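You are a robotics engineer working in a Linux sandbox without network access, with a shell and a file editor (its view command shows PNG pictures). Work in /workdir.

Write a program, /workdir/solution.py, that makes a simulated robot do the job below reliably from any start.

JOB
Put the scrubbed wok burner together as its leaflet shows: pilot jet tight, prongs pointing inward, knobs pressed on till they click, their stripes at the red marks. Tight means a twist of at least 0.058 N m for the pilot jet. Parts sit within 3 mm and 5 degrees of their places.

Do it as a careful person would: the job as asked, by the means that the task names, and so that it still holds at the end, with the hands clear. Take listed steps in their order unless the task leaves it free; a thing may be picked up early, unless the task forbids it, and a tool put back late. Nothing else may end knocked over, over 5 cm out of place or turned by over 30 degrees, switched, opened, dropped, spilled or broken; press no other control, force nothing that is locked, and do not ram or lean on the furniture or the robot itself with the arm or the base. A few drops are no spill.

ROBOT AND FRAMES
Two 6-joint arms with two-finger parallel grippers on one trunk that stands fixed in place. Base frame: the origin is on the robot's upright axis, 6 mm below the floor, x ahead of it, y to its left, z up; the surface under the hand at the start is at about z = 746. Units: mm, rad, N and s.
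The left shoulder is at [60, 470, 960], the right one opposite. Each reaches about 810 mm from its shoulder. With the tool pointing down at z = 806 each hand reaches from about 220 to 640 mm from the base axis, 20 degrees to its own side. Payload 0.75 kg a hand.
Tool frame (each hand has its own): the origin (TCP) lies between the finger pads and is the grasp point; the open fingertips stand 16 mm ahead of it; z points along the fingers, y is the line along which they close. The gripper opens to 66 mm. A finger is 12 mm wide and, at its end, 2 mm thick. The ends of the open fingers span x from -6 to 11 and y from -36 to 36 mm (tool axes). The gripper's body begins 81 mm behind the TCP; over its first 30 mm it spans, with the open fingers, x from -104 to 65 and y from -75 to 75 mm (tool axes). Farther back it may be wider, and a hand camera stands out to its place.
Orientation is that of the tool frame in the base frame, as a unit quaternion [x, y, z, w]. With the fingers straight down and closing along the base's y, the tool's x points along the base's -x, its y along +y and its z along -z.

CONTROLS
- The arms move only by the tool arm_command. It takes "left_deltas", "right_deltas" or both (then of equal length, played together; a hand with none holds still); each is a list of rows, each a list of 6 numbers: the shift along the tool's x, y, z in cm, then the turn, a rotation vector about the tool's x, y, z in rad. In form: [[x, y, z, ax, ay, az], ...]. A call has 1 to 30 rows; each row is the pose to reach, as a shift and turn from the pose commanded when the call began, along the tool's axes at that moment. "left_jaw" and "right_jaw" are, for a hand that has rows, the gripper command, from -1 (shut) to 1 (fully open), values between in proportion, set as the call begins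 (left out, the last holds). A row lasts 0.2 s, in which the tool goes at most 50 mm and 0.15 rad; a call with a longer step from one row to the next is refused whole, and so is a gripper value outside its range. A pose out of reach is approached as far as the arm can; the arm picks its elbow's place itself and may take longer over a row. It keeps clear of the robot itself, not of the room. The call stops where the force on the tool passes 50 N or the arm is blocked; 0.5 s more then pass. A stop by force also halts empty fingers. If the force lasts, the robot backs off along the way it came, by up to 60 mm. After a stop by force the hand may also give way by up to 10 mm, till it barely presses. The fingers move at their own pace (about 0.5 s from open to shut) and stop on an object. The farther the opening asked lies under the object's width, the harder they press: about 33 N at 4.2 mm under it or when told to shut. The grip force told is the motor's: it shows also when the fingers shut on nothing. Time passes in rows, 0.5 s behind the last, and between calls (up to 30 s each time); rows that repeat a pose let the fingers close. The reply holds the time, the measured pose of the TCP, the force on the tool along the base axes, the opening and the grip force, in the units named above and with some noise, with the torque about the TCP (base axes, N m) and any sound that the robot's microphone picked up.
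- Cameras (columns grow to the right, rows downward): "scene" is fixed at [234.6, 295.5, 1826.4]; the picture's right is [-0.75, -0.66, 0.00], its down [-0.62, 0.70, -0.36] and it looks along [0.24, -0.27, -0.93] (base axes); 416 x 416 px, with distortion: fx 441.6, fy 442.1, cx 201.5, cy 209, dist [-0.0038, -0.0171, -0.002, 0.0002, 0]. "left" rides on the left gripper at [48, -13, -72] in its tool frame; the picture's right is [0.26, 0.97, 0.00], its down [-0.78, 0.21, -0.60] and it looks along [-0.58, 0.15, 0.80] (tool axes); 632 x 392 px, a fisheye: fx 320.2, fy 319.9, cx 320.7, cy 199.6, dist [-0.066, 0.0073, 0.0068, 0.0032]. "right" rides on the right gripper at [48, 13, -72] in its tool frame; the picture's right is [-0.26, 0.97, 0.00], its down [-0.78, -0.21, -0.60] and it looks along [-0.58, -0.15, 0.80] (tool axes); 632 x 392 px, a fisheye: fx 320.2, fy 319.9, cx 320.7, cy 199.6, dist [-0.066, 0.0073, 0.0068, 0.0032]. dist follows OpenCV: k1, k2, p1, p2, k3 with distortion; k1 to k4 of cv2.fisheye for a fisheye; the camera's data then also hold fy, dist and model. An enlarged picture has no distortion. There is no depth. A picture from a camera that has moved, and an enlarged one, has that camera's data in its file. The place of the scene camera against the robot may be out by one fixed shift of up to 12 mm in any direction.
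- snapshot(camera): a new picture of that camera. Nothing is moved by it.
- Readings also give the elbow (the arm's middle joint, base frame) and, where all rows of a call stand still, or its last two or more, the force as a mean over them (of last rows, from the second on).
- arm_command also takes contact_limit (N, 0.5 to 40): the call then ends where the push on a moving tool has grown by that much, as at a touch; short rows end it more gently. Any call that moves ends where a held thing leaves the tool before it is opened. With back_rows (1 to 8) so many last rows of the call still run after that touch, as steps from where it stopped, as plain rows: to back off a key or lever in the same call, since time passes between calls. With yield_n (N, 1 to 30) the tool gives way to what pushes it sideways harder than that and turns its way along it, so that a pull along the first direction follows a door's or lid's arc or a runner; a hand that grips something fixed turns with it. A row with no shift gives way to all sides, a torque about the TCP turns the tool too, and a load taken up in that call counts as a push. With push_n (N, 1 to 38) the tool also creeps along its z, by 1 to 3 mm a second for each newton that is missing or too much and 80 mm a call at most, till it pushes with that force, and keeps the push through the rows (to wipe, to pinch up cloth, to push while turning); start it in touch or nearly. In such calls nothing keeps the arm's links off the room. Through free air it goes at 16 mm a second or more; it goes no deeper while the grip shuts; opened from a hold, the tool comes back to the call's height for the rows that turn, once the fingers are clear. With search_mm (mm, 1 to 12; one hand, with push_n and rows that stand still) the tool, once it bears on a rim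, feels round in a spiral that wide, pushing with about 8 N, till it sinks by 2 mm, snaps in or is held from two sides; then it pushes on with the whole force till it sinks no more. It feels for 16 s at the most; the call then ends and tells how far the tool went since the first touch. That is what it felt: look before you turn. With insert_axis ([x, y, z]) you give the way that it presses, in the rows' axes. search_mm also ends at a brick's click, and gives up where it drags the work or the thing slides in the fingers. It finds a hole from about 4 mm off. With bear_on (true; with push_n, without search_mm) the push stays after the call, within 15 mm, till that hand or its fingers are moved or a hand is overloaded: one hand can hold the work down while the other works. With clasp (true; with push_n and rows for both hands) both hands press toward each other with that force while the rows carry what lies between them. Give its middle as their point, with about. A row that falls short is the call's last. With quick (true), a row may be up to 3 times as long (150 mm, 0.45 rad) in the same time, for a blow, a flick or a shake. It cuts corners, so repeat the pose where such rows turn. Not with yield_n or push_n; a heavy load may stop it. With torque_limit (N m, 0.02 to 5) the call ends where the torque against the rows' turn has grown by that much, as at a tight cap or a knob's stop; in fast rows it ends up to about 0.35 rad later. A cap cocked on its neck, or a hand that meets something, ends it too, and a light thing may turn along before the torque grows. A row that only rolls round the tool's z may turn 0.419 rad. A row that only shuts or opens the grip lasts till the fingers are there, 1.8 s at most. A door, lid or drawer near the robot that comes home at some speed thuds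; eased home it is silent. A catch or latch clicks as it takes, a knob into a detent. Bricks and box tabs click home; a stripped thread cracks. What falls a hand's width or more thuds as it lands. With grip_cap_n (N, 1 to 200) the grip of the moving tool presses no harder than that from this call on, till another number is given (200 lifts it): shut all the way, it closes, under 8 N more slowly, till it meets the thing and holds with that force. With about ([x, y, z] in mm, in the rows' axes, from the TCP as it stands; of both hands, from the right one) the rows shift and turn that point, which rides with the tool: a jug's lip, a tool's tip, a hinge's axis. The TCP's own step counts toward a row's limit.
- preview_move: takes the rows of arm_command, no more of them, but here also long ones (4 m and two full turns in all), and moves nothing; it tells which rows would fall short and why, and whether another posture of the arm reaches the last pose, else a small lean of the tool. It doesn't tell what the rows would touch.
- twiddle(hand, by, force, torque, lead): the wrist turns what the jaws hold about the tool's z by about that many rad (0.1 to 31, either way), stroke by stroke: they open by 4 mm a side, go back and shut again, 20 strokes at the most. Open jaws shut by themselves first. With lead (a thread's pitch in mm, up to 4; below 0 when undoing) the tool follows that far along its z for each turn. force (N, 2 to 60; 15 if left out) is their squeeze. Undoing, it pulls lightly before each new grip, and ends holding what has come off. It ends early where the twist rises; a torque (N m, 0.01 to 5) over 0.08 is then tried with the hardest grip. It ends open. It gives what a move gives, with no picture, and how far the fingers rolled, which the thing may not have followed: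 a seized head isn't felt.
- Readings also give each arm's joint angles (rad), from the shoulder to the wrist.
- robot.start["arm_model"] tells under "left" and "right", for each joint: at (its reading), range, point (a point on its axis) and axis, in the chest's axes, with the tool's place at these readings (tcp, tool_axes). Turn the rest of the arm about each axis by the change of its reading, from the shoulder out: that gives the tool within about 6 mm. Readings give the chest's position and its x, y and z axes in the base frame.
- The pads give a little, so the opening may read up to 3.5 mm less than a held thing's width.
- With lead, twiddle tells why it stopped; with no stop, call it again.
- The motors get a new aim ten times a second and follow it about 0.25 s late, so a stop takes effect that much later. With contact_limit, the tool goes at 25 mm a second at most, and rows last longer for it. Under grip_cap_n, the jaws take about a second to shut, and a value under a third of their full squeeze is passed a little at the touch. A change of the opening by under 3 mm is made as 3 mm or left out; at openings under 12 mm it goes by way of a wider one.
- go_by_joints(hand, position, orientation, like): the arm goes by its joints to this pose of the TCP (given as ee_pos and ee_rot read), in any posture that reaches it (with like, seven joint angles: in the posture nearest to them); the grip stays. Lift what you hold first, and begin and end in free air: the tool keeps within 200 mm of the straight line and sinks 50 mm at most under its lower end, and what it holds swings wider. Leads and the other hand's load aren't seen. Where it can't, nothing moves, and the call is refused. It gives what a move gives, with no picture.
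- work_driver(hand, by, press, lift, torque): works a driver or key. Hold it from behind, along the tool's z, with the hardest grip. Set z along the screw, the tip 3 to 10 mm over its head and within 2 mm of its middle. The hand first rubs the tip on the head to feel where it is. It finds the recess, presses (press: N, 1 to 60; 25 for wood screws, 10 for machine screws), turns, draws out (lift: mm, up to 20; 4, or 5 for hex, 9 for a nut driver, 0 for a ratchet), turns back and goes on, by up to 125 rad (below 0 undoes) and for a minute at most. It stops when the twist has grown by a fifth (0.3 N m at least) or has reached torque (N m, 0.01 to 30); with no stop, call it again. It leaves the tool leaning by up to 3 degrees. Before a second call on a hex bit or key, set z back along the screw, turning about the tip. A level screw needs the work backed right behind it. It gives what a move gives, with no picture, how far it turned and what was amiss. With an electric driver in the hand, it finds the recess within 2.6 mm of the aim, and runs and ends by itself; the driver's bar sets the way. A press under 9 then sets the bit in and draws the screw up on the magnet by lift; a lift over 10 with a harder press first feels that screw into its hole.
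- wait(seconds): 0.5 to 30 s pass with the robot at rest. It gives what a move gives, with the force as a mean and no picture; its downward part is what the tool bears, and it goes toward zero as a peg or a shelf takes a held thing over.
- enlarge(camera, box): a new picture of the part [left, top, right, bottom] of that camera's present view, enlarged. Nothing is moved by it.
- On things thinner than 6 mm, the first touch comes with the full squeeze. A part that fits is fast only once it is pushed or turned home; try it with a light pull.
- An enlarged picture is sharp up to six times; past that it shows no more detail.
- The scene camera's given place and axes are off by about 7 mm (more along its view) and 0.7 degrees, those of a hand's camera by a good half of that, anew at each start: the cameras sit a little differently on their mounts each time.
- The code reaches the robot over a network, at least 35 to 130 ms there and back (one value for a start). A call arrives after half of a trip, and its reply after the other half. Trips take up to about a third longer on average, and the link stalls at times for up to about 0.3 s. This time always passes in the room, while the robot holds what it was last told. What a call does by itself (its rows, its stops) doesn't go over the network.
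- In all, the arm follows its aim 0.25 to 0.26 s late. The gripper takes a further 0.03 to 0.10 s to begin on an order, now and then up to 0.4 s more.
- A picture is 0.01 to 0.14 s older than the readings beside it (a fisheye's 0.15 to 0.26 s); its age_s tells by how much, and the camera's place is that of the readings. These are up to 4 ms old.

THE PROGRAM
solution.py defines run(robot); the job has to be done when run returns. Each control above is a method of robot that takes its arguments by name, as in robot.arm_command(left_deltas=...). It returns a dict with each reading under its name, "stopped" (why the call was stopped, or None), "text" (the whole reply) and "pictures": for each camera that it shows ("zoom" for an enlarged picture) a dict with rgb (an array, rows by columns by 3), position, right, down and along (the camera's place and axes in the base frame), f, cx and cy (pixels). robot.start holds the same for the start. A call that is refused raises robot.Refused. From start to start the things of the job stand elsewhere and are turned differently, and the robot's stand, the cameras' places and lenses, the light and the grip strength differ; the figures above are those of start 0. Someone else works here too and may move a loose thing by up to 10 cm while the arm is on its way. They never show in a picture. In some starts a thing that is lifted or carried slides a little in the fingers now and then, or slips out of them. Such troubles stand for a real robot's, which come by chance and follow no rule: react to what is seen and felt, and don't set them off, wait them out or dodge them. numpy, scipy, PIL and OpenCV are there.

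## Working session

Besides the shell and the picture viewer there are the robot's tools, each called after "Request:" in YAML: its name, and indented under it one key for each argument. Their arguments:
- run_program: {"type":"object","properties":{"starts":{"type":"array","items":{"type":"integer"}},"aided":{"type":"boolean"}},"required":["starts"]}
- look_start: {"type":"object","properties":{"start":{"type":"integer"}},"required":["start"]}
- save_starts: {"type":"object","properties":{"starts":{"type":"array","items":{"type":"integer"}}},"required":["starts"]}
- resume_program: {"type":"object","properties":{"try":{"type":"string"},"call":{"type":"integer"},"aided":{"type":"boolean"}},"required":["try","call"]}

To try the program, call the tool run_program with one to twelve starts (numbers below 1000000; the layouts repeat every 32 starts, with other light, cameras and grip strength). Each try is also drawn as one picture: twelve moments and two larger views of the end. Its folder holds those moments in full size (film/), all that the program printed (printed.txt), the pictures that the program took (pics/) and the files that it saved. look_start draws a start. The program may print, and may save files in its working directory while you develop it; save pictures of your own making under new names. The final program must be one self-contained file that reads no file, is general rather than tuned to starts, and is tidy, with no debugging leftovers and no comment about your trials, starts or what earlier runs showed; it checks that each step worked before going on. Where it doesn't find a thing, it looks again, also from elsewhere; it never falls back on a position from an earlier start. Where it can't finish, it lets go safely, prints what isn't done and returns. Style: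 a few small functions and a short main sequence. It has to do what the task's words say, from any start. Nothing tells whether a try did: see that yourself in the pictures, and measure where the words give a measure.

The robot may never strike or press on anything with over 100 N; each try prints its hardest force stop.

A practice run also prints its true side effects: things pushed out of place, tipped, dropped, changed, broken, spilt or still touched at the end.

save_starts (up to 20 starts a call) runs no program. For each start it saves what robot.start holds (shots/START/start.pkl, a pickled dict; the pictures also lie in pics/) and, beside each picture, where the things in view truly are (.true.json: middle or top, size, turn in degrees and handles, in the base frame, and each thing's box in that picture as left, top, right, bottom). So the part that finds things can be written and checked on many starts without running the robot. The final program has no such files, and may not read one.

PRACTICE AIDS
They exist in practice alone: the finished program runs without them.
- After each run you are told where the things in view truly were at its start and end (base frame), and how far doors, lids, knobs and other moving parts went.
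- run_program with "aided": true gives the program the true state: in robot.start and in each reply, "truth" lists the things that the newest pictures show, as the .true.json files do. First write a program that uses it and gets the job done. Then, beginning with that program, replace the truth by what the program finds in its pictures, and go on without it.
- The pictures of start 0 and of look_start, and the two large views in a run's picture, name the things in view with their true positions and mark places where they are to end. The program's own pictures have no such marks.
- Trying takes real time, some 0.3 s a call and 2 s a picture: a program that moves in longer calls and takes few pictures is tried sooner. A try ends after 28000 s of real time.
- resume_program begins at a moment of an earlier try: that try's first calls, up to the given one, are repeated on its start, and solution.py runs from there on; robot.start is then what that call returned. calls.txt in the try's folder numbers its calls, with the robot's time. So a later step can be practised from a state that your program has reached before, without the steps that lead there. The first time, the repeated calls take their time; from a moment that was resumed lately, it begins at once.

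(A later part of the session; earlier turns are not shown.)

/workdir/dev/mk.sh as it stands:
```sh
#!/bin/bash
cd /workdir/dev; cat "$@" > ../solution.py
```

```bash
cd /workdir && ls && ls src dev && wc -l src/*.py
```

```text
dev
pics
runs
shots
solution.py
src
start0
tmp
dev:
P.json
a.py
b1.py
b2.py
ba.py
br.sh
cal12.pkl
core_old.py
e1.py
e2.py
e3.py
e4.py
e5.py
e6.py
e7.py
ed.py
geo.py
hv12.pkl
hv6.pkl
jr.py
ld.py
lg.sh
lib0.py
mk.sh
models.py
p1.py
p3.py
rect.py
rect2.py
s1.py
sn.py
t1.py
t2.py
t3.py
t4.py
t5.py
t6.py
t7.py
t8.py
t9.py
tq.py
util.py
v1.py
v2.py
v3.py
v4.py
v5.py
v6.py
vis.py

src:
1geo.py
2parts.py
3vis.py
4kin.py
5arm.py
6see.py
7plan.py
8bench.py
9act.py
dbg.py
full.py
mk.sh
x1.py
x10.py
x11.py
x2.py
x3.py
x4.py
x5.py
x6.py
x7.py
x8.py
x9.py
  159 src/1geo.py
   96 src/2parts.py
  138 src/3vis.py
   49 src/4kin.py
  191 src/5arm.py
  113 src/6see.py
  128 src/7plan.py
  169 src/8bench.py
  222 src/9act.py
  105 src/dbg.py
    5 src/full.py
   23 src/x1.py
   11 src/x10.py
    4 src/x11.py
    4 src/x2.py
   32 src/x3.py
   11 src/x4.py
    9 src/x5.py
   22 src/x6.py
   10 src/x7.py
   26 src/x8.py
    6 src/x9.py
 1533 total
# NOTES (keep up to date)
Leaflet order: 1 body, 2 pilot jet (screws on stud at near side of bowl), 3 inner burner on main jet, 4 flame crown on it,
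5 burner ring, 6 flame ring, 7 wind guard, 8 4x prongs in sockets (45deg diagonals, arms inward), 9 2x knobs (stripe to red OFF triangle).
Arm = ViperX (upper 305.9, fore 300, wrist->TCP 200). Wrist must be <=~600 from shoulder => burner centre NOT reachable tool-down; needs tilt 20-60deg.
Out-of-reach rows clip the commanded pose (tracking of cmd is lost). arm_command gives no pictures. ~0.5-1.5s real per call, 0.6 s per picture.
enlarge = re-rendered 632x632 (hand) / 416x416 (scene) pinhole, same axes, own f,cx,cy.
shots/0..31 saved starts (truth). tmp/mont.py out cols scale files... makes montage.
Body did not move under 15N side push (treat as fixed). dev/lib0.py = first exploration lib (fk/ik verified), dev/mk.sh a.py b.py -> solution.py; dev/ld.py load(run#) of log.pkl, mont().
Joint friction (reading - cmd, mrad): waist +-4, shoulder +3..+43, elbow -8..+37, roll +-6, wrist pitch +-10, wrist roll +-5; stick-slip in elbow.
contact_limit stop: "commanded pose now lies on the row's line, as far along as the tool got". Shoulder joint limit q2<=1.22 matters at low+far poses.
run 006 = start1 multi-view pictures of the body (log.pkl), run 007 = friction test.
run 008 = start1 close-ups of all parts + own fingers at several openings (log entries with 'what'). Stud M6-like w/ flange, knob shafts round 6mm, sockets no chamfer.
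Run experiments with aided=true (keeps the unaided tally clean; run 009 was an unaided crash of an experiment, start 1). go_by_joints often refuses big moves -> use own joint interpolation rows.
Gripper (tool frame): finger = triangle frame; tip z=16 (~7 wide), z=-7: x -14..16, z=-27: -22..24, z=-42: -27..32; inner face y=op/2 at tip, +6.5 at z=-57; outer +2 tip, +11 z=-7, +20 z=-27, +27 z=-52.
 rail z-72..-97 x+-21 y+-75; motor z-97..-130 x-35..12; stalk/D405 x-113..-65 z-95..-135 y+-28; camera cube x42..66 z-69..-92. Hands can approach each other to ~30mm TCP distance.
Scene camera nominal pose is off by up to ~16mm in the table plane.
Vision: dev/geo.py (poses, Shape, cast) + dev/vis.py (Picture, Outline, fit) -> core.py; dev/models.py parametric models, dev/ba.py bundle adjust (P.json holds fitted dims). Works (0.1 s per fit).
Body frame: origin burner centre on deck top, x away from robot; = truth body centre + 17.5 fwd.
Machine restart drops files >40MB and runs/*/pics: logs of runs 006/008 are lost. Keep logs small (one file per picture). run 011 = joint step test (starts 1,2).
```

```bash
cd /workdir && cat src/mk.sh && cat src/1geo.py src/2parts.py
```

```text
#!/bin/bash
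cd /workdir/src
cat 1geo.py 2parts.py 3vis.py 4kin.py 5arm.py 6see.py 7plan.py 8bench.py $(ls 9*.py 2>/dev/null) > /tmp/core.py
cat /tmp/core.py "$@" > ../solution.py
"""Assembles the wok burner: every part is found, gripped and seated by fitting its shape to the cameras' pictures."""
from functools import lru_cache
from itertools import product

import cv2
import numpy as np
from numpy.linalg import inv, norm
from scipy.optimize import least_squares
from scipy.spatial.distance import cdist
from scipy.spatial.transform import Rotation

# ---------------------------------------------------------------- poses (4 x 4, mm)

DEG, ORIGIN = np.pi / 180, np.eye(4)


def shift(x=0.0, y=0.0, z=0.0):
    T = np.eye(4)
    T[:3, 3] = x, y, z
    return T


def motion(twist):
    """The pose for three shifts and a rotation vector."""
    T = shift(*twist[:3])
    T[:3, :3] = Rotation.from_rotvec(twist[3:]).as_matrix()
    return T


def twist_of(T):
    return np.concatenate([T[..., :3, 3], Rotation.from_matrix(T[..., :3, :3]).as_rotvec()], -1)


def turn(axis, angle):
    T, c, s = np.tile(np.eye(4), np.shape(angle) + (1, 1)), np.cos(angle), np.sin(angle)
    i, j = {"x": (1, 2), "y": (2, 0), "z": (0, 1)}[axis]
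    T[..., i, i], T[..., i, j], T[..., j, i], T[..., j, j] = c, -s, s, c
    return T


def spins(count):
    return turn("z", np.arange(count) * 2 * np.pi / count)


def apply(T, points):
    return np.asarray(points, float) @ T[:3, :3].T + T[:3, 3]


def unit(v):
    return v / np.maximum(norm(v, axis=-1, keepdims=True), 1e-9)


def blur(mm, rad):
    """The covariance of a pose that is known to within so much."""
    return np.diag(np.r_[np.broadcast_to(mm, 3), np.broadcast_to(rad, 3)] ** 2)


def about(point, T):
    """The motion T, done about a point."""
    return shift(*point) @ T @ shift(*-np.asarray(point, float))


# ---------------------------------------------------------------- shapes

# How each material looks: brightness, yellowness, redness.
IRON, BRASS, STEEL, BOWL = (.25, 0, 0), (.6, .7, .1), (.7, 0, 0), (.36, .08, .03)
RED, WHITE, BLUE, BENCH, MIRROR = (.12, .3, .7), (.8, 0, 0), (.42, -.4, -.15), (.6, 0, 0), (.4, -.2, -.07)


def lathe(profile, sides=48):
    """Rings of a body of revolution; the profile (radius, height) runs outward along its foot first."""
    a = np.arange(sides) * 2 * np.pi / sides
    return np.array([np.c_[r * np.cos(a), r * np.sin(a), np.full(sides, z)] for r, z in profile])


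def boxes(*levels):
    """Rings of a stack of rectangles (x0, x1, y0, y1, z)."""
    return np.array([[(x0, y0, z), (x1, y0, z), (x1, y1, z), (x0, y1, z)] for x0, x1, y0, y1, z in levels], float)


def capped(rings, centre=None):
    """Closes both ends of a stack of rings."""
    ends = [np.tile(r.mean(0) if centre is None else [*centre, r[0, 2]], (len(r), 1)) for r in (rings[0], rings[-1])]
    return np.array([ends[0], *rings, ends[1]])


def block(x0, x1, y0, y1, z0, z1):
    return capped(boxes((x0, x1, y0, y1, z0), (x0, x1, y0, y1, z1)))


class Shape:
    """A surface of quads, made of pieces (rings, look), with its edges and a cloud of points on it."""

    def __init__(self, *pieces, rounding=0):
        self.rounding, quads, looks, edges, sides = rounding, [], [], [], []
        for rings, look in pieces:
            ahead = np.roll(rings, -1, 1)
            q = np.stack([rings[:-1], ahead[:-1], ahead[1:], rings[1:]], 2)
            n = unit(np.cross(q[:, :, 2] - q[:, :, 0], q[:, :, 3] - q[:, :, 1]))
            none = np.zeros_like(n[:1])
            edges += [np.stack([rings, ahead], 2), np.stack([rings[:-1], rings[1:]], 2)]
            sides += [np.stack([np.r_[none, n], np.r_[n, none]], 2), np.stack([np.roll(n, 1, 1), n], 2)]
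            quads.append(q.reshape(-1, 4, 3))
            looks.append(np.tile(look, (len(quads[-1]), 1)))
        self.quads, self.looks = np.concatenate(quads), np.concatenate(looks)
        self.normals = unit(np.cross(self.quads[:, 2] - self.quads[:, 0], self.quads[:, 3] - self.quads[:, 1]))
        self.edges = np.concatenate([e.reshape(-1, 2, 3) for e in edges])
        self.sides = np.concatenate([s.reshape(-1, 2, 3) for s in sides])
        self.sharp = (self.sides[:, 0] * self.sides[:, 1]).sum(1) < .9
        corners = self.quads.reshape(-1, 3)
        self.middle = (corners.min(0) + corners.max(0)) / 2
        self.radius = norm(corners - self.middle, axis=1).max()

    def contours(self, eye):
        """For each crease and outline that faces an eye: its two ends, and the first of them as it shows on a rounded edge."""
        height, both = (self.sides * (eye - self.edges[:, :1])).sum(2, keepdims=True), self.sides.sum(1, keepdims=True)
        facing = (height > 0).sum(1, keepdims=True)
        outward = unit(np.where(facing == 1, (abs(height[:, ::-1]) * self.sides).sum(1, keepdims=True), both))
        inset = self.rounding * (outward - 2 * both / np.maximum((both * both).sum(2, keepdims=True), 1))
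        return np.concatenate([self.edges, self.edges[:, :1] + inset], 1)[np.where(self.sharp, facing.ravel() > 0, facing.ravel() == 1)]

    @lru_cache(None)
    def cloud(self, spacing):
        points = []
        for a, b, c, d in self.quads:
            s = np.linspace(0, 1, int(max(norm(b - a), norm(c - d)) / spacing) + 2)[:, None, None]
            t = np.linspace(0, 1, int(max(norm(d - a), norm(c - b)) / spacing) + 2)[None, :, None]
            points.append(((a + s * (b - a)) * (1 - t) + (d + s * (c - d)) * t).reshape(-1, 3))
        points = np.concatenate(points)
        return points[np.unique(np.round(points / (.8 * spacing)), axis=0, return_index=True)[1]]


def cast(eye, rays, things):
    """Distance and shaded look of what each ray meets among the things (shape, pose)."""
    depth, look = np.full(len(rays), np.inf), np.full((len(rays), 3), np.nan)
    for shape, T in things:
        origin, d = apply(inv(T), eye), rays @ T[:3, :3]
        to = shape.middle - origin
        near = np.flatnonzero((d @ to > np.sqrt(max(to @ to - shape.radius ** 2, 0))) | (norm(to) < shape.radius))
        height = ((shape.quads[:, 0] - origin) * shape.normals).sum(1)
        front = np.flatnonzero(height < -1e-6)
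        if not len(near) or not len(front):
            continue
        q, d32 = shape.quads[front] - origin, d[near].astype("f4")
        walls = np.cross(np.roll(q, -1, 1), q).astype("f4")
        inside = d32 @ walls[:, 0].T >= 0
        for k in (1, 2, 3):
            inside &= d32 @ walls[:, k].T >= 0
        ray, face = np.nonzero(inside)
        ray, face = near[ray], front[face]
        t = height[face] / np.minimum((d[ray] * shape.normals[face]).sum(1), -1e-9)
        order = np.argsort(-t)
        order = order[t[order] < depth[ray[order]]]
        ray, face = ray[order], face[order]
        depth[ray], look[ray] = t[order], shape.looks[face]
        look[ray, 0] *= .35 + .65 * np.clip(1.4 * shape.normals[face] @ T[2, :3], 0, 1)
    return depth, look


# ---------------------------------------------------------------- the burner, its parts and the gripper
# The world frame lies in the middle of the burner, on the deck of its body, with x pointing away from the knobs.

BOARD_TOP, TABLE_TOP = -45, -57
SOCKETS = [turn("z", a * DEG) @ shift(-101) for a in (-135, 135, -45, 45)]
HOLDERS = [shift(-146, 178.5 + 52 * k, BOARD_TOP) for k in range(4)]
STUD, SHAFTS = shift(-64), [shift(-131, 50), shift(-131, -50)]


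def sleeve(T, height):
    outer, inner = (-14.6, 14.6, -10.6, 10.6), (-10.6, 10.6, -6.6, 6.6)
    return apply(T, boxes((*outer, -3), (*outer, height), (*inner, height), (*inner, -3)))


def patch(*corners):
    return capped(np.array([corners], float))[1:]


BODY = Shape((lathe([(73, 1), (0, 1)]), BOWL), (lathe([(77, -3), (77, 5.5), (75.5, 7), (73, 7), (73, 1)]), STEEL),
             (lathe([(31, 1), (31, 6.5), (29.5, 8), (27, 8), (27, 1)], 32), IRON),
             (lathe([(8.7, 1), (8.7, 16.5), (7.2, 18), (3.8, 18)], 24), BRASS), (lathe([(3.8, 18), (0, 18)], 24), IRON),
             (apply(STUD, lathe([(6, 1), (6, 2.8), (3, 2.8), (3, 10.6), (2, 12.3), (0, 12.3)], 16)), BRASS),
             *[(apply(T, lathe([(11, -3), (11, 3.2), (2.9, 3.2), (2.9, 13.3), (2.1, 14.4), (0, 14.4)], 24)), BRASS) for T in SHAFTS],
             *[(apply(T, patch((20.8, 0, .05), (28, -4.3, .05), (28, 4.3, .05))), RED) for T in SHAFTS],
             *[(sleeve(T, 16), IRON) for T in SOCKETS])
CASING = Shape((block(-158, 107.5, -108, 108, BOARD_TOP, 0), STEEL))
BOARD = Shape((block(-180, 160, -370, 370, TABLE_TOP, BOARD_TOP), BLUE), *[(sleeve(T, 14), BLUE) for T in HOLDERS])
TABLE = Shape((block(-420, 300, -595, 700, TABLE_TOP - 30, TABLE_TOP), BENCH))
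SURROUNDINGS = [(CASING, ORIGIN), (BOARD, ORIGIN), (TABLE, ORIGIN)]


def mirrored(rings, opening, look):
    rings = capped(np.array(rings, float)) + [0, opening / 2 + .2, 0]
    return (rings, look), ((rings * [1, -1, 1])[:, ::-1], look)


@lru_cache(None)
def fingertips(opening):
    return Shape(*mirrored([[(-15.1, 3.45, -25), (20.85, 3.45, -25), (16.3, 19.7, -25), (-11, 19.7, -25)],
                            [(-1.43, 0, 16), (8.8, 0, 16), (8.2, 1.8, 16), (-1, 1.8, 16)]], opening, (0, 0, 0)))


@lru_cache(None)
def knuckles(opening):
    return Shape(*mirrored(boxes((-30, 27, 5, 28, -72), (-23, 27, 4, 27, -46), (-21, 27, 4, 25, -38), (-16, 21, 3, 20, -24)), opening, IRON))


PALM = Shape(*[(block(*b), IRON) for b in ((-21, 24, -75, 75, -100, -72), (-66, 24, -32, 32, -200, -97),
                                           (-113, -65, -28, 28, -140, -95), (40, 66, -27, 27, -95, -69))])
CAMERA = 48, 0, -72


def hand_cloud(opening):
    return np.r_[fingertips(round(opening)).cloud(5), knuckles(round(opening)).cloud(12), PALM.cloud(12)]


def grips(point, heading, reach, width, opening, steepest=60, penalty=0):
    """Tool poses, in a part's frame, that pinch it at a point, from all the slants about the closing line."""
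    slants = np.arange(-steepest, steepest + 1, 5) * DEG
    return [dict(pose=shift(*point) @ turn("z", heading * DEG) @ turn("y", np.pi + slant) @ flip @ shift(-3.6, 0, -reach),
                 width=width, opening=opening, penalty=penalty) for slant in slants for flip in spins(2)]


class Kind:
    """A sort of part: its shape and grips, how deep it enters its seat, and how it shows from above."""

    def __init__(self, name, shape, grips, depth, spot, tilts=(0,), round=True, drop=0, weight=.5):
        self.name, self.shape, self.grips, self.depth, self.spot, self.tilts, self.round = name, shape, grips, depth, spot, tilts, round
        self.alike, self.drop, self.weight = spins(36 if round else 1), drop, weight


JET = Kind("pilot jet", Shape((lathe([(0, 0), (3.2, 0)], 16), IRON), (lathe([(3.2, 0), (7, 0), (7, 11.6), (0, 11.6)], 24), BRASS),
                              (lathe([(7.5, 11.6), (7.5, 29.8), (3.5, 36.5), (0, 36.5)], 6), BRASS),
                              (lathe([(3.9, 34), (3.9, 39.3), (2.2, 40.2), (0, 40.2)], 16), BRASS)),
           grips((0, 0, 22), 0, 14, 14, 30, 95), 6.3, ("brass", 0, 11, 10), (90,))
INNER = Kind("inner burner", Shape((lathe([(9.5, 0), (16, 0), (16, 19.8), (21, 34.2), (21, 40), (12.8, 40), (11.85, 39), (11.85, 20),
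                                           (9.5, 20), (9.5, 0)], 32), IRON)), grips((0, 0, 36), 0, 8, 42, 60), 17, ("iron", 0, 21, 35))
CROWN = Kind("flame crown", Shape((lathe([(0, 0), (11.2, 0), (11.2, 7.2), (21, 7.2), (21, 18.3), (16.5, 22.2), (0, 23)], 32), BRASS)),
             grips((0, 0, 14), 0, 13, 42, 60), 7, ("brass", 0, 21, 18))
RING = Kind("burner ring", Shape((lathe([(33.8, 0), (51, 0), (53, 2), (53, 24), (51, 26), (36, 26), (36, 31.6), (34.5, 33), (32, 33),
                                         (32, 1.8), (33.8, 0)]), IRON)), grips((0, 34, 32), 0, 16, 4, 16, 50), 7, ("iron", 32, 53, 24), (0, 12), drop=8, weight=5)
FLAME = Kind("flame ring", Shape((lathe([(38.8, 0), (53, 0), (53, 12.8), (50.6, 16), (36.8, 16), (36.8, 2), (38.8, 0)]), BRASS)),
             grips((0, 44.5, 7.5), 0, 16, 16, 30), 7, ("brass", 37, 53, 14), (0, 12), drop=4, weight=3)
GUARD = Kind("wind guard", Shape((lathe([(78, 46), (78, 1.7), (79.5, 0), (81.2, 0), (81.2, 46)], 64), MIRROR),
                                 (lathe([(81.2, 46), (78, 46)], 64), WHITE)), grips((0, 79.5, 38), 0, 8, 4, 18), 7, ("edge", 77, 82, 46), weight=3)
PRONG_SIDE = np.array([(-10, 0), (10, 0), (10, 54.8), (45, 54.8), (45, 64), (0, 82), (-10, 82)])
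PRONG_GRIPS = grips((4, 0, 68), 0, 6, 12, 30, 70) + grips((24, 0, 64), 0, 10, 12, 30, 70, 1) + grips((17.5, 0, 60), 90, 10, 55, 66, 70, 2)
PRONG = Kind("wok prong", Shape((apply(turn("x", np.pi / 2), capped(np.array([np.insert(PRONG_SIDE, 2, y, 1) for y in (-6, 6)]), (0, 65))), IRON),
                                rounding=1.3),
             [grip for grip in PRONG_GRIPS if norm(apply(grip["pose"], CAMERA)[:2] * [.7, 1]) > 26], 16, ("iron", 0, 12, 12), (0, 90), False, weight=2)
KNOB = Kind("gas knob", Shape((lathe([(0, 0), (3.4, 0)], 16), (-.5, .3, .5)), (lathe([(3.4, 0), (18.8, 0), (18.8, 11.4), (0, 11.4)], 32), RED),
                              (block(-18.2, 18.2, -5.6, 5.6, 11.4, 29.6), RED),
                              (patch((2.6, -1.6, 29.8), (18, -1.6, 29.8), (18, 1.6, 29.8), (2.6, 1.6, 29.8)), WHITE)),
            grips((0, 0, 21), 0, 12, 11, 30, 90) + grips((0, 0, 17), 90, 12, 36, 54, 90, 3), 11, ("red", 0, 18, 15), (0, 30), False)
```

```bash
cd /workdir && cat src/3vis.py src/4kin.py src/5arm.py
```

```text
# ---------------------------------------------------------------- pictures and fitting

class Picture:
    """A camera's picture, as brightness, yellowness and redness, with its lens, its pose and what blocks its view."""

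    def __init__(self, data, pose=None, masks=()):
        self.given = shift(*data["position"])
        self.given[:3, :3] = Rotation.from_matrix(np.c_[data["right"], data["down"], data["along"]]).as_matrix()
        self.pose = self.given if pose is None else pose
        self.masks = [(shape, inv(self.pose) @ T) for shape, T in masks]
        self.focus = np.array([data["f"], data.get("fy", data["f"])])
        self.centre = np.array([data["cx"], data["cy"]]) - .5
        self.fisheye = data["dist"] if data.get("model") == "fisheye" else None
        self.rgb = data["rgb"]
        r, g, b = cv2.split(cv2.GaussianBlur(self.rgb.astype("f4") / 255, (0, 0), .8))
        gain = 1 / (cv2.GaussianBlur((r + g + b) / 3, (0, 0), 8) + .3)
        self.look = cv2.merge([.2 * (r + g + b), np.minimum(r, g) - b + .3 * (r - b), r - g]) * gain[..., None]
        self.size = np.array(self.rgb.shape[1::-1])

    def tone(self, name):
        """How much each pixel is of a tone, from 0 to 1."""
        r, g, b = cv2.split(cv2.GaussianBlur(self.rgb.astype("f4") / 255, (0, 0), 1))
        red, yellow, blue = np.array([r - g, np.minimum(r, g) - b, b - r]) / (r + g + b + .1)
        factors = {"red": [red / .3], "brass": [yellow / .2, 2.5 - red / .1], "iron": [2.5 - np.maximum(r, b) / .2, 1.3 - blue / .15],
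                   "edge": [norm(np.gradient(self.look, axis=(0, 1)), axis=(0, 3)) / .06]}
        return np.clip(factors[name], 0, 1).prod(0)

    def project(self, points):
        p = apply(inv(self.pose), points)
        if self.fisheye is None:
            return self.centre + self.focus * p[..., :2] / np.maximum(p[..., 2:], 1e-3)
        r = norm(p[..., :2], axis=-1, keepdims=True) + 1e-9
        a = np.minimum(np.arctan2(r, p[..., 2:]), 1.3)
        return self.centre + self.focus * p[..., :2] / r * a * np.polyval([*self.fisheye[::-1], 1], a * a)

    def holds(self, pixels, margin=3):
        inside = ((pixels > margin) & (pixels < self.size - 1 - margin)).all(-1)
        return inside if self.fisheye is None else inside & (norm(pixels - self.centre, axis=-1) < 305)

    def free(self, rays):
        """How far the view is free along these rays."""
        return cast(np.zeros(3), rays @ self.pose[:3, :3], self.masks)[0]

    def at(self, pixels):
        flat = pixels.reshape(len(pixels), -1, 2).astype("f4")
        return cv2.remap(self.look, flat, None, cv2.INTER_LINEAR, borderMode=cv2.BORDER_REPLICATE).reshape(*pixels.shape[:-1], 3)


class Outline:
    """Points on the edges that some things should show in a picture, and the change of look across each."""

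    def __init__(self, picture, things, others=(), count=500):
        self.picture, eye = picture, picture.pose[:3, 3]
        ends = np.concatenate([apply(T, shape.contours(apply(inv(T), eye))) for shape, T in things])
        a, b = ends[:, 0], ends[:, 1]
        length = norm(unit(b - eye) - unit(a - eye), axis=1) * picture.focus[0]
        length *= picture.holds(picture.project((a + b) / 2)) | (length > 40)
        marks = np.arange(1.5, length.sum(), max(3, length.sum() / (2 * count)))
        k = np.searchsorted(np.cumsum(length), marks)
        along = (np.cumsum(length)[k] - marks) / length[k]
        points, tangent = b[k] + along[:, None] * (a - b)[k], unit(b - a)[k]
        keep = picture.holds(picture.project(points))
        points, tangent, inset = points[keep], tangent[keep], (ends[:, 2] - a)[k[keep]]
        rays, distance = unit(points - eye), norm(points - eye, axis=1)
        across = unit(np.cross(rays, tangent)) / picture.focus[0]
        fan = np.concatenate([rays, rays - 1.6 * across, rays + 1.6 * across])
        depth, look = cast(eye, fan, [*things, *others])
        depth, look = depth.reshape(3, -1), look.reshape(3, -1, 3)
        step = look[2] - look[1]
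        keep = (depth[0] > distance - .5) & (depth[1:].max(0) > distance - 6) & ~(norm(step, axis=1) < .06)
        aside = across * (3 + picture.focus[0] / 150)
        keep[keep] = picture.free(np.r_[(rays - aside)[keep], (rays + aside)[keep]]).reshape(2, -1).min(0) > distance[keep] - 2
        self.points, self.step = (points + inset)[keep], step[keep]
        self.normal = unit(picture.project(self.points + (across * distance[:, None])[keep]) - picture.project(self.points))
        self.weight = np.clip(np.nan_to_num(norm(self.step, axis=1), nan=.2) / .3, .3, 1)

    def response(self, pixels):
        """How well the picture changes as expected at these pixels (points x places x 2), from 0 to 1."""
        n = self.normal[:, None]
        change = self.picture.at(pixels + n) - self.picture.at(pixels - n)
        signed, size = (change * unit(np.nan_to_num(self.step))[:, None]).sum(2), norm(change, axis=2)
        return np.where(np.isnan(self.step[:, :1]), .7 * size, np.maximum(signed, 0) + .15 * size)

    def peaks(self, points, reach):
        """Offsets along the normals and strengths of the four best edges near each point."""
        s = np.arange(-reach - 1, reach + 1.1, .5 if reach < 8 else 1)
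        start = self.picture.project(points)
        line = start[:, None] + s[None, :, None] * self.normal[:, None]
        side = self.normal[:, None, ::-1] * [1.2, -1.2]
        r = (self.response(line - side) + self.response(line) + self.response(line + side)) / 3
        a, b, c = r[:, :-2], r[:, 1:-1], r[:, 2:]
        strength = np.where((b > a) & (b >= c), b, 0)
        place = s[1:-1] + (s[1] - s[0]) * np.clip((c - a) / (2 * np.maximum(2 * b - a - c, 1e-9)), -.5, .5)
        best = np.argsort(-strength, 1)[:, :4]
        strength = np.take_along_axis(strength, best, 1) / (.06 * self.weight[:, None])
        return (start * self.normal).sum(1)[:, None] + np.take_along_axis(place, best, 1), strength ** 2 / (1 + strength ** 2)

    def slide(self, reach, stride=1):
        """The shift in the picture, within reach, at which the outline fits best, and its score."""
        g = np.arange(-reach, reach + 1, stride)
        shifts = np.stack(np.meshgrid(g, g), 2).reshape(-1, 2)
        r = self.response(self.picture.project(self.points)[:, None] + shifts) / (.06 * self.weight[:, None])
        score = self.weight @ (r * r / (1 + r * r)) / (self.weight.sum() + 3)
        return shifts[score.argmax()], score.max()


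def fit(pictures, things, others=(), pivot=None, sigma=(10, .1), reaches=(12, 5, 3), count=500):
    """The rigid motion of the things that makes their edges meet those in the pictures, its score and covariance.

    sigma gives the spread expected of the shift and of the turn about the pivot: two or six numbers, or a covariance."""
    pivot = apply(things[0][1], things[0][0].middle) if pivot is None else pivot
    prior = inv(sigma) if np.ndim(sigma) == 2 else np.diag(np.repeat(sigma, 6 // len(sigma)) ** -2.)
    x, score, info = np.zeros(6), 0., prior
    for reach in reaches:
        M = about(pivot, motion(x))
        outlines = [Outline(p, [(s, M @ T) for s, T in things], others, count) for p in pictures]
        outlines = [(o, apply(inv(M), o.points), *o.peaks(o.points, reach)) for o in outlines if len(o.points) > 5]
        if not outlines:
            return M, 0., inv(prior)
        for width in np.geomspace(reach / 2, max(reach / 6, .7), 5):
            M, info, pull, met, due = about(pivot, motion(x)), prior.copy(), -prior @ x, 0, 3
            for o, points, places, strength in outlines:
                p = apply(M, points)
                now = o.picture.project(p)
                slope = np.stack([((o.picture.project(p + .01 * e) - now) * o.normal).sum(1) * 100 for e in np.eye(3)], 1)
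                J = np.c_[slope, np.cross(p - pivot - x[:3], slope)]
                gap = places - (now * o.normal).sum(1)[:, None]
                w = strength * np.exp(-gap ** 2 / (2 * width ** 2))
                w *= (o.weight / (w.sum(1) + .15) / (4 * width ** 2))[:, None]
                info += J.T @ (J * w.sum(1)[:, None])
                pull += J.T @ (w * gap).sum(1)
                met += o.weight @ (strength * np.exp(-gap ** 2 / 4.5)).max(1)
                due += o.weight.sum()
            step = np.linalg.solve(info, pull)
            x, score = np.r_[x[:3] + step[:3], twist_of(motion(step) @ motion(x))[3:]], met / due
    return about(pivot, motion(x)), score, inv(info)


# ---------------------------------------------------------------- the arms' geometry

UPPER_ARM, FOREARM, HAND, CROOK = 305.85, 300., 199.75, .196
LOWEST, HIGHEST = np.array([-2, -.9, .26, -2.95, .2, -2.95]), np.array([2, 1.2 + CROOK, 2.3, 2.95, 2.12, 2.95])


def forward(q):
    """The tool's pose, seen from the shoulder, for the joint angles q."""
    a, b, c, d, e, f = np.moveaxis(np.asarray(q), -1, 0)
    return (turn("z", a) @ turn("y", b) @ shift(z=UPPER_ARM) @ turn("y", c) @ shift(z=FOREARM)
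            @ turn("z", d) @ turn("y", e) @ turn("z", f) @ shift(z=HAND))


def backward(T):
    """The joint angles for tool poses seen from the shoulder; the elbow is straight where they are out of reach."""
    w = T[..., :3, 3] - HAND * T[..., :3, 2]
    waist = np.arctan2(w[..., 1], w[..., 0])
    elbow = np.arccos(np.clip(((w * w).sum(-1) - UPPER_ARM ** 2 - FOREARM ** 2) / (2 * UPPER_ARM * FOREARM), -1, 1))
    shoulder = np.arctan2(norm(w[..., :2], axis=-1), w[..., 2]) - np.arctan2(FOREARM * np.sin(elbow), UPPER_ARM + FOREARM * np.cos(elbow))
    M = turn("y", -shoulder - elbow) @ turn("z", -waist) @ T
    return np.stack([waist, shoulder, elbow, np.arctan2(M[..., 1, 2], M[..., 0, 2]), np.arccos(np.clip(M[..., 2, 2], -1, 1)),
                     np.arctan2(M[..., 2, 1], -M[..., 2, 0])], -1)


def sweep(a, b):
    """The length (mm) of an even move between two postures, at its fastest; a radian of the tool's turn counts as 320."""
    T = forward(np.linspace(a, b, 9))
    steps = 8 * twist_of(inv(T[:-1]) @ T[1:]).reshape(8, 2, 3)
    return max((norm(steps, axis=2) * [1, 320]).max(), 200 * abs(b - a).max())


def overloaded(q, weight):
    """Whether a weight (N) is held so far out that the shoulder can still lower it, but no longer raise it."""
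    return moment(q) + weight * norm(forward(q)[..., :2, 3], axis=-1) / 1000 > 10.8


def moment(q):
    """The moment (N m) of the arm's own weight about the shoulder."""
    b, c = q[..., 1], q[..., 2]
    return (15.8 * UPPER_ARM * np.sin(b) + 7.5 * FOREARM * np.sin(b + c) + 4 * norm(forward(q)[..., :2, 3], axis=-1)) / 1000


def strain(q):
    """How awkward postures are: infinite past the joints' limits, and growing toward them."""
    slack = np.minimum(q - LOWEST, HIGHEST - q)
    cost = (np.maximum(1 - slack / [.1, .12, .4, .2, .2, .2], 0) ** 2) @ [1, 3, 6, 2, 2, 2] + 6 * np.maximum(.8 - q[..., 4], 0) ** 2
    return np.where(slack.min(-1) > 0, cost, np.inf)


# ---------------------------------------------------------------- cameras and arms

class Mishap(Exception):
    """A step did not go as planned."""


class Camera:
    def __init__(self, robot, name, hands):
        self.robot, self.name, self.hands = robot, name, hands
        self.lens = Picture(robot.start["pictures"][name])
        self.mount = self.lens.given

    def pose(self):
        return ORIGIN

    def eye(self):
        return self.pose() @ self.mount

    def picture(self, reply):
        return Picture(next(iter(reply["pictures"].values())), self.eye(), [m for hand in self.hands for m in hand.shapes()])

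    def snapshot(self):
        return self.picture(self.robot.snapshot(camera=self.name))

    def zoom(self, point, radius):
        """An enlarged picture of a ball about a point."""
        self.lens.pose, size = self.eye(), self.lens.size
        half = np.clip(self.lens.focus[0] * radius / norm(point - self.eye()[:3, 3]), size[0] / 12, size[1] / 2 - 1)
        centre = np.clip(self.lens.project(point), half, size - half)
        return self.picture(self.robot.enlarge(camera=self.name, box=[int(v) for v in (*(centre - half), *(centre + half))]))

    def look(self, point):
        return self.zoom(point, 105) if norm(point - self.eye()[:3, 3]) > 165 else self.snapshot()


class Arm(Camera):
    """An arm with its camera. Its joints stick, so each is aimed past its goal by the play that friction leaves it."""
    STIFFNESS = np.array([240, 240, 270, 60, 115, 40]) * 1000
    ERRORS = np.array([.03, .015, .015, .04, .03, .05, 25, 25, 15, .6, .6, 1, .007, .007, .005])
    PAD = np.array([3.6, 0, 12])

    def __init__(self, robot, name, hands):
        super().__init__(robot, name, hands)
        self.side = 1 if name == "left" else -1
        self.shoulder = self.base = shift(60, 470 * self.side, 960)
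        self.errors, self.sightings = np.zeros(15), []
        self.note(robot.start)
        self.mount = self.bracket = inv(self.pose()) @ self.lens.given
        self.aim, self.way, self.load, self.idle = self.angles, np.zeros(6), 0, 0

    def note(self, reply):
        self.reply, self.opening = reply, reply[self.name + "_opening"]
        reading = shift(*reply[self.name + "_ee_pos"])
        reading[:3, :3] = Rotation.from_quat(reply[self.name + "_ee_rot"]).as_matrix()
        self.angles = backward(inv(self.shoulder) @ reading)
        self.support = reply.get(self.name + "_mean force", reply[self.name + "_wrist_force"])[2]
        self.twist = reply[self.name + "_ft_torque"][2]

    def pose(self, q=None, errors=None):
        errors = self.errors if errors is None else errors
        return shift(*errors[6:9]) @ self.base @ forward((self.angles if q is None else q) + errors[:6])

    def solve(self, T):
        return backward(inv(shift(*self.errors[6:9]) @ self.base) @ T) - self.errors[:6]

    def shapes(self):
        return [(shape, self.pose()) for shape in (fingertips(round(self.opening)), knuckles(round(self.opening)), PALM)]

    def bulk(self, q):
        """Points on the hand and around the forearm."""
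        forearm = self.base @ turn("z", q[0]) @ turn("y", q[1]) @ shift(z=UPPER_ARM) @ turn("y", q[2])
        return np.r_[apply(self.pose(q), hand_cloud(40)[::7]), apply(forearm, lathe([(45, z) for z in range(0, 331, 55)], 6)).reshape(-1, 3)]

    def calibrate(self, angles, eye, pivot, spread):
        """Refits the errors of the joints' zeros, the shoulder's place and the camera's mount, given where the camera was seen."""
        self.sightings.append((angles, shift(*-pivot), inv(eye) @ shift(*pivot), inv(np.linalg.cholesky(spread + blur(.4, .002)))))
        q, before, after, weights = map(np.array, zip(*self.sightings))

        def mount(errors):
            return about(self.PAD, motion(errors[9:])) @ self.bracket

        def misfit(errors):
            off = weights @ twist_of(before @ self.pose(q, errors) @ mount(errors) @ after)[..., None]
            return np.r_[off.ravel(), errors / self.ERRORS]
        self.errors = least_squares(misfit, self.errors, loss="soft_l1", x_scale=self.ERRORS).x
        self.mount = mount(self.errors)

    def jacobian(self, q, point):
        """How a point of the tool shifts, and the tool turns, with each joint."""
        now, moved = self.pose(q) @ shift(*point), self.pose(q + 1e-5 * np.eye(6)) @ shift(*point)
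        return np.c_[moved[:, :3, 3] - now[:3, 3], twist_of(moved @ inv(now))[:, 3:]].T / 1e-5

    def lead(self, q):
        """How far the joints must be aimed past a posture, for their friction and the weight of the arm and its load."""
        play = np.array([2.2, 1.75 * moment(q), 7, 3.2, 3.5, 1.7])
        return (self.way * play - [0, play[1] + 7, 9, 0, 0, 0]) / 1000 + self.load * self.jacobian(q, self.PAD)[2] / self.STIFFNESS

    def send(self, aims, opening=None, **options):
        """Plays one row for each set of joint aims."""
        if opening is not None:
            options[self.name + "_jaw"] = float(np.clip(opening / 33 - 1, -1, 1))
        for first in range(0, len(aims), 30):
            chunk = np.array(aims[first:first + 30])
            rows = twist_of(inv(forward(self.aim)) @ forward(chunk)) * np.repeat([.1, 1], 3)
            self.note(self.robot.arm_command(**{self.name + "_deltas": rows.tolist()}, **options))
            self.aim = chunk[-1]
            if self.reply["stopped"] or "out of reach" in self.reply["text"]:
                self.relax()
                raise Mishap(f"the {self.name} arm was stopped")

    def relax(self):
        """Makes the arm aim at where it is."""
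        self.aim, self.way = self.angles, np.zeros(6)
        self.jump(self.angles + self.lead(self.angles))

    def jaws(self, opening, **options):
        self.send([self.aim] * 3, opening, **options)

    def jump(self, q):
        """Goes to joint angles by the robot's own means, which also tells what it is then aiming at."""
        T = self.shoulder @ forward(q)
        like = np.insert((q + [0, -CROOK, CROOK, 0, 0, 0]) * np.where([1, 0, 0, 1, 0, 1], -self.side, 1), 2, 0)
        self.note(self.robot.go_by_joints(hand=self.name, position=T[:3, 3].tolist(), like=like.tolist(),
                                          orientation=Rotation.from_matrix(T[:3, :3]).as_quat().tolist()))
        self.aim, self.way = q, np.zeros(6)

    def follow(self, *corners, pace=30, opening=None, rest=1, trim=0):
        """Moves through sets of joint angles, by about pace mm a row."""
        last, aims = self.angles, [self.aim]
        for q in corners:
            self.way = np.where(abs(q - last) > 4e-4, np.sign(q - last), self.way)
            last, aim = q, q + trim + self.lead(q)
            aims += list(np.linspace(aims[-1], aim, int(sweep(aims[-1], aim) / pace) + 2)[1:])
        self.send(aims[1:] + aims[-1:] * rest, opening)

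    def nudge(self, *corners, rest=0):
        """Moves on by a little, keeping whatever lies between the joints and their aims."""
        self.follow(*corners, rest=rest, trim=self.aim - self.angles - self.lead(self.angles))

    def reach(self, T, opening=None):
        """Moves to a pose nearby, or as close as the length of the arm and the strength of its shoulder allow."""
        q = self.solve(T)
        stretch = max(self.angles[1] - q[1], 0) if overloaded(self.angles, self.load) else 0
        q += min(stretch, (q[2] - .2) / 2) * np.array([0, 1, -2, 0, 1, 0])
        if abs(q - self.angles).max() > 1.5 or (q < LOWEST - .08).any() or (q > HIGHEST + [0, .02, 0, .08, .06, .08]).any():
            raise Mishap("out of reach")
        self.follow(q, pace=20, opening=opening)

    def lower(self, goal, point=PAD, within=1.2, push=3.5):
        """Lowers a point of the tool onto its goal; tells whether it met something on the way.

        The waist and the wrist, which stick least, keep it within so many mm of the plumb line; with None it gives way sideways."""
        weights, reluctance = np.array([1, 1, 0, 25, 25, 25]), np.diag([150, 1e5, 1e5, 15, 15, 8])
        for _ in range(40):
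            off = np.r_[apply(goal, point) - apply(self.pose(), point), twist_of(goal @ inv(self.pose()))[3:]]
            height, astray = -off[2], max(norm(off[:2]) - within, 0) if within else 0
            if height < .8 and not astray:
                break
            J = self.jacobian(self.angles, point)
            A = J * weights[:, None] * bool(within)
            steer = np.linalg.solve(A.T @ A + reluctance ** 2, A.T @ (off * weights))
            step = min(height - 4 * astray, height / 3 + 1.5, 10 if within else 3) + J[2] @ steer
            self.nudge(self.solve(shift(z=-max(step, 0)) @ self.pose()) + steer)
            if self.support > self.idle + push:
                return True
        return False

    def feel(self, floor, point, push):
        """Lowers a point of the tool to a height while rocking at the waist; tells whether it got there.

        Where it lands on a rim the yielding arm rubs it outward, so that it scans a patch of some mm for the hole."""
        for _ in range(10):
            self.nudge(*[self.solve(shift(z=-.7 * k) @ self.pose()) + [swing * .002, 0, 0, 0, 0, 0] for k, swing in enumerate((1, -1, 1, -1, 0), 1)])
            if apply(self.pose(), point)[2] < floor or self.support > self.idle + push:
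                break
        return apply(self.pose(), point)[2] < floor

    def press(self, point, force):
        """Presses a point of the tool straight down with so many newtons."""
        self.send([self.angles + self.trail - force * self.jacobian(self.angles, point)[2] / self.STIFFNESS] * 2)

    def tare(self):
        """Sets the joints going downward and notes the force that the free hand then feels, and how it trails its aim."""
        self.nudge(self.solve(shift(z=-1) @ self.pose()), rest=1)
        self.idle, self.trail = self.support, self.aim - self.angles

    def ease(self):
        """Stops pressing."""
        self.send([self.angles + self.trail + (self.aim - self.angles - self.trail) * k for k in (.66, .33, 0)])
```

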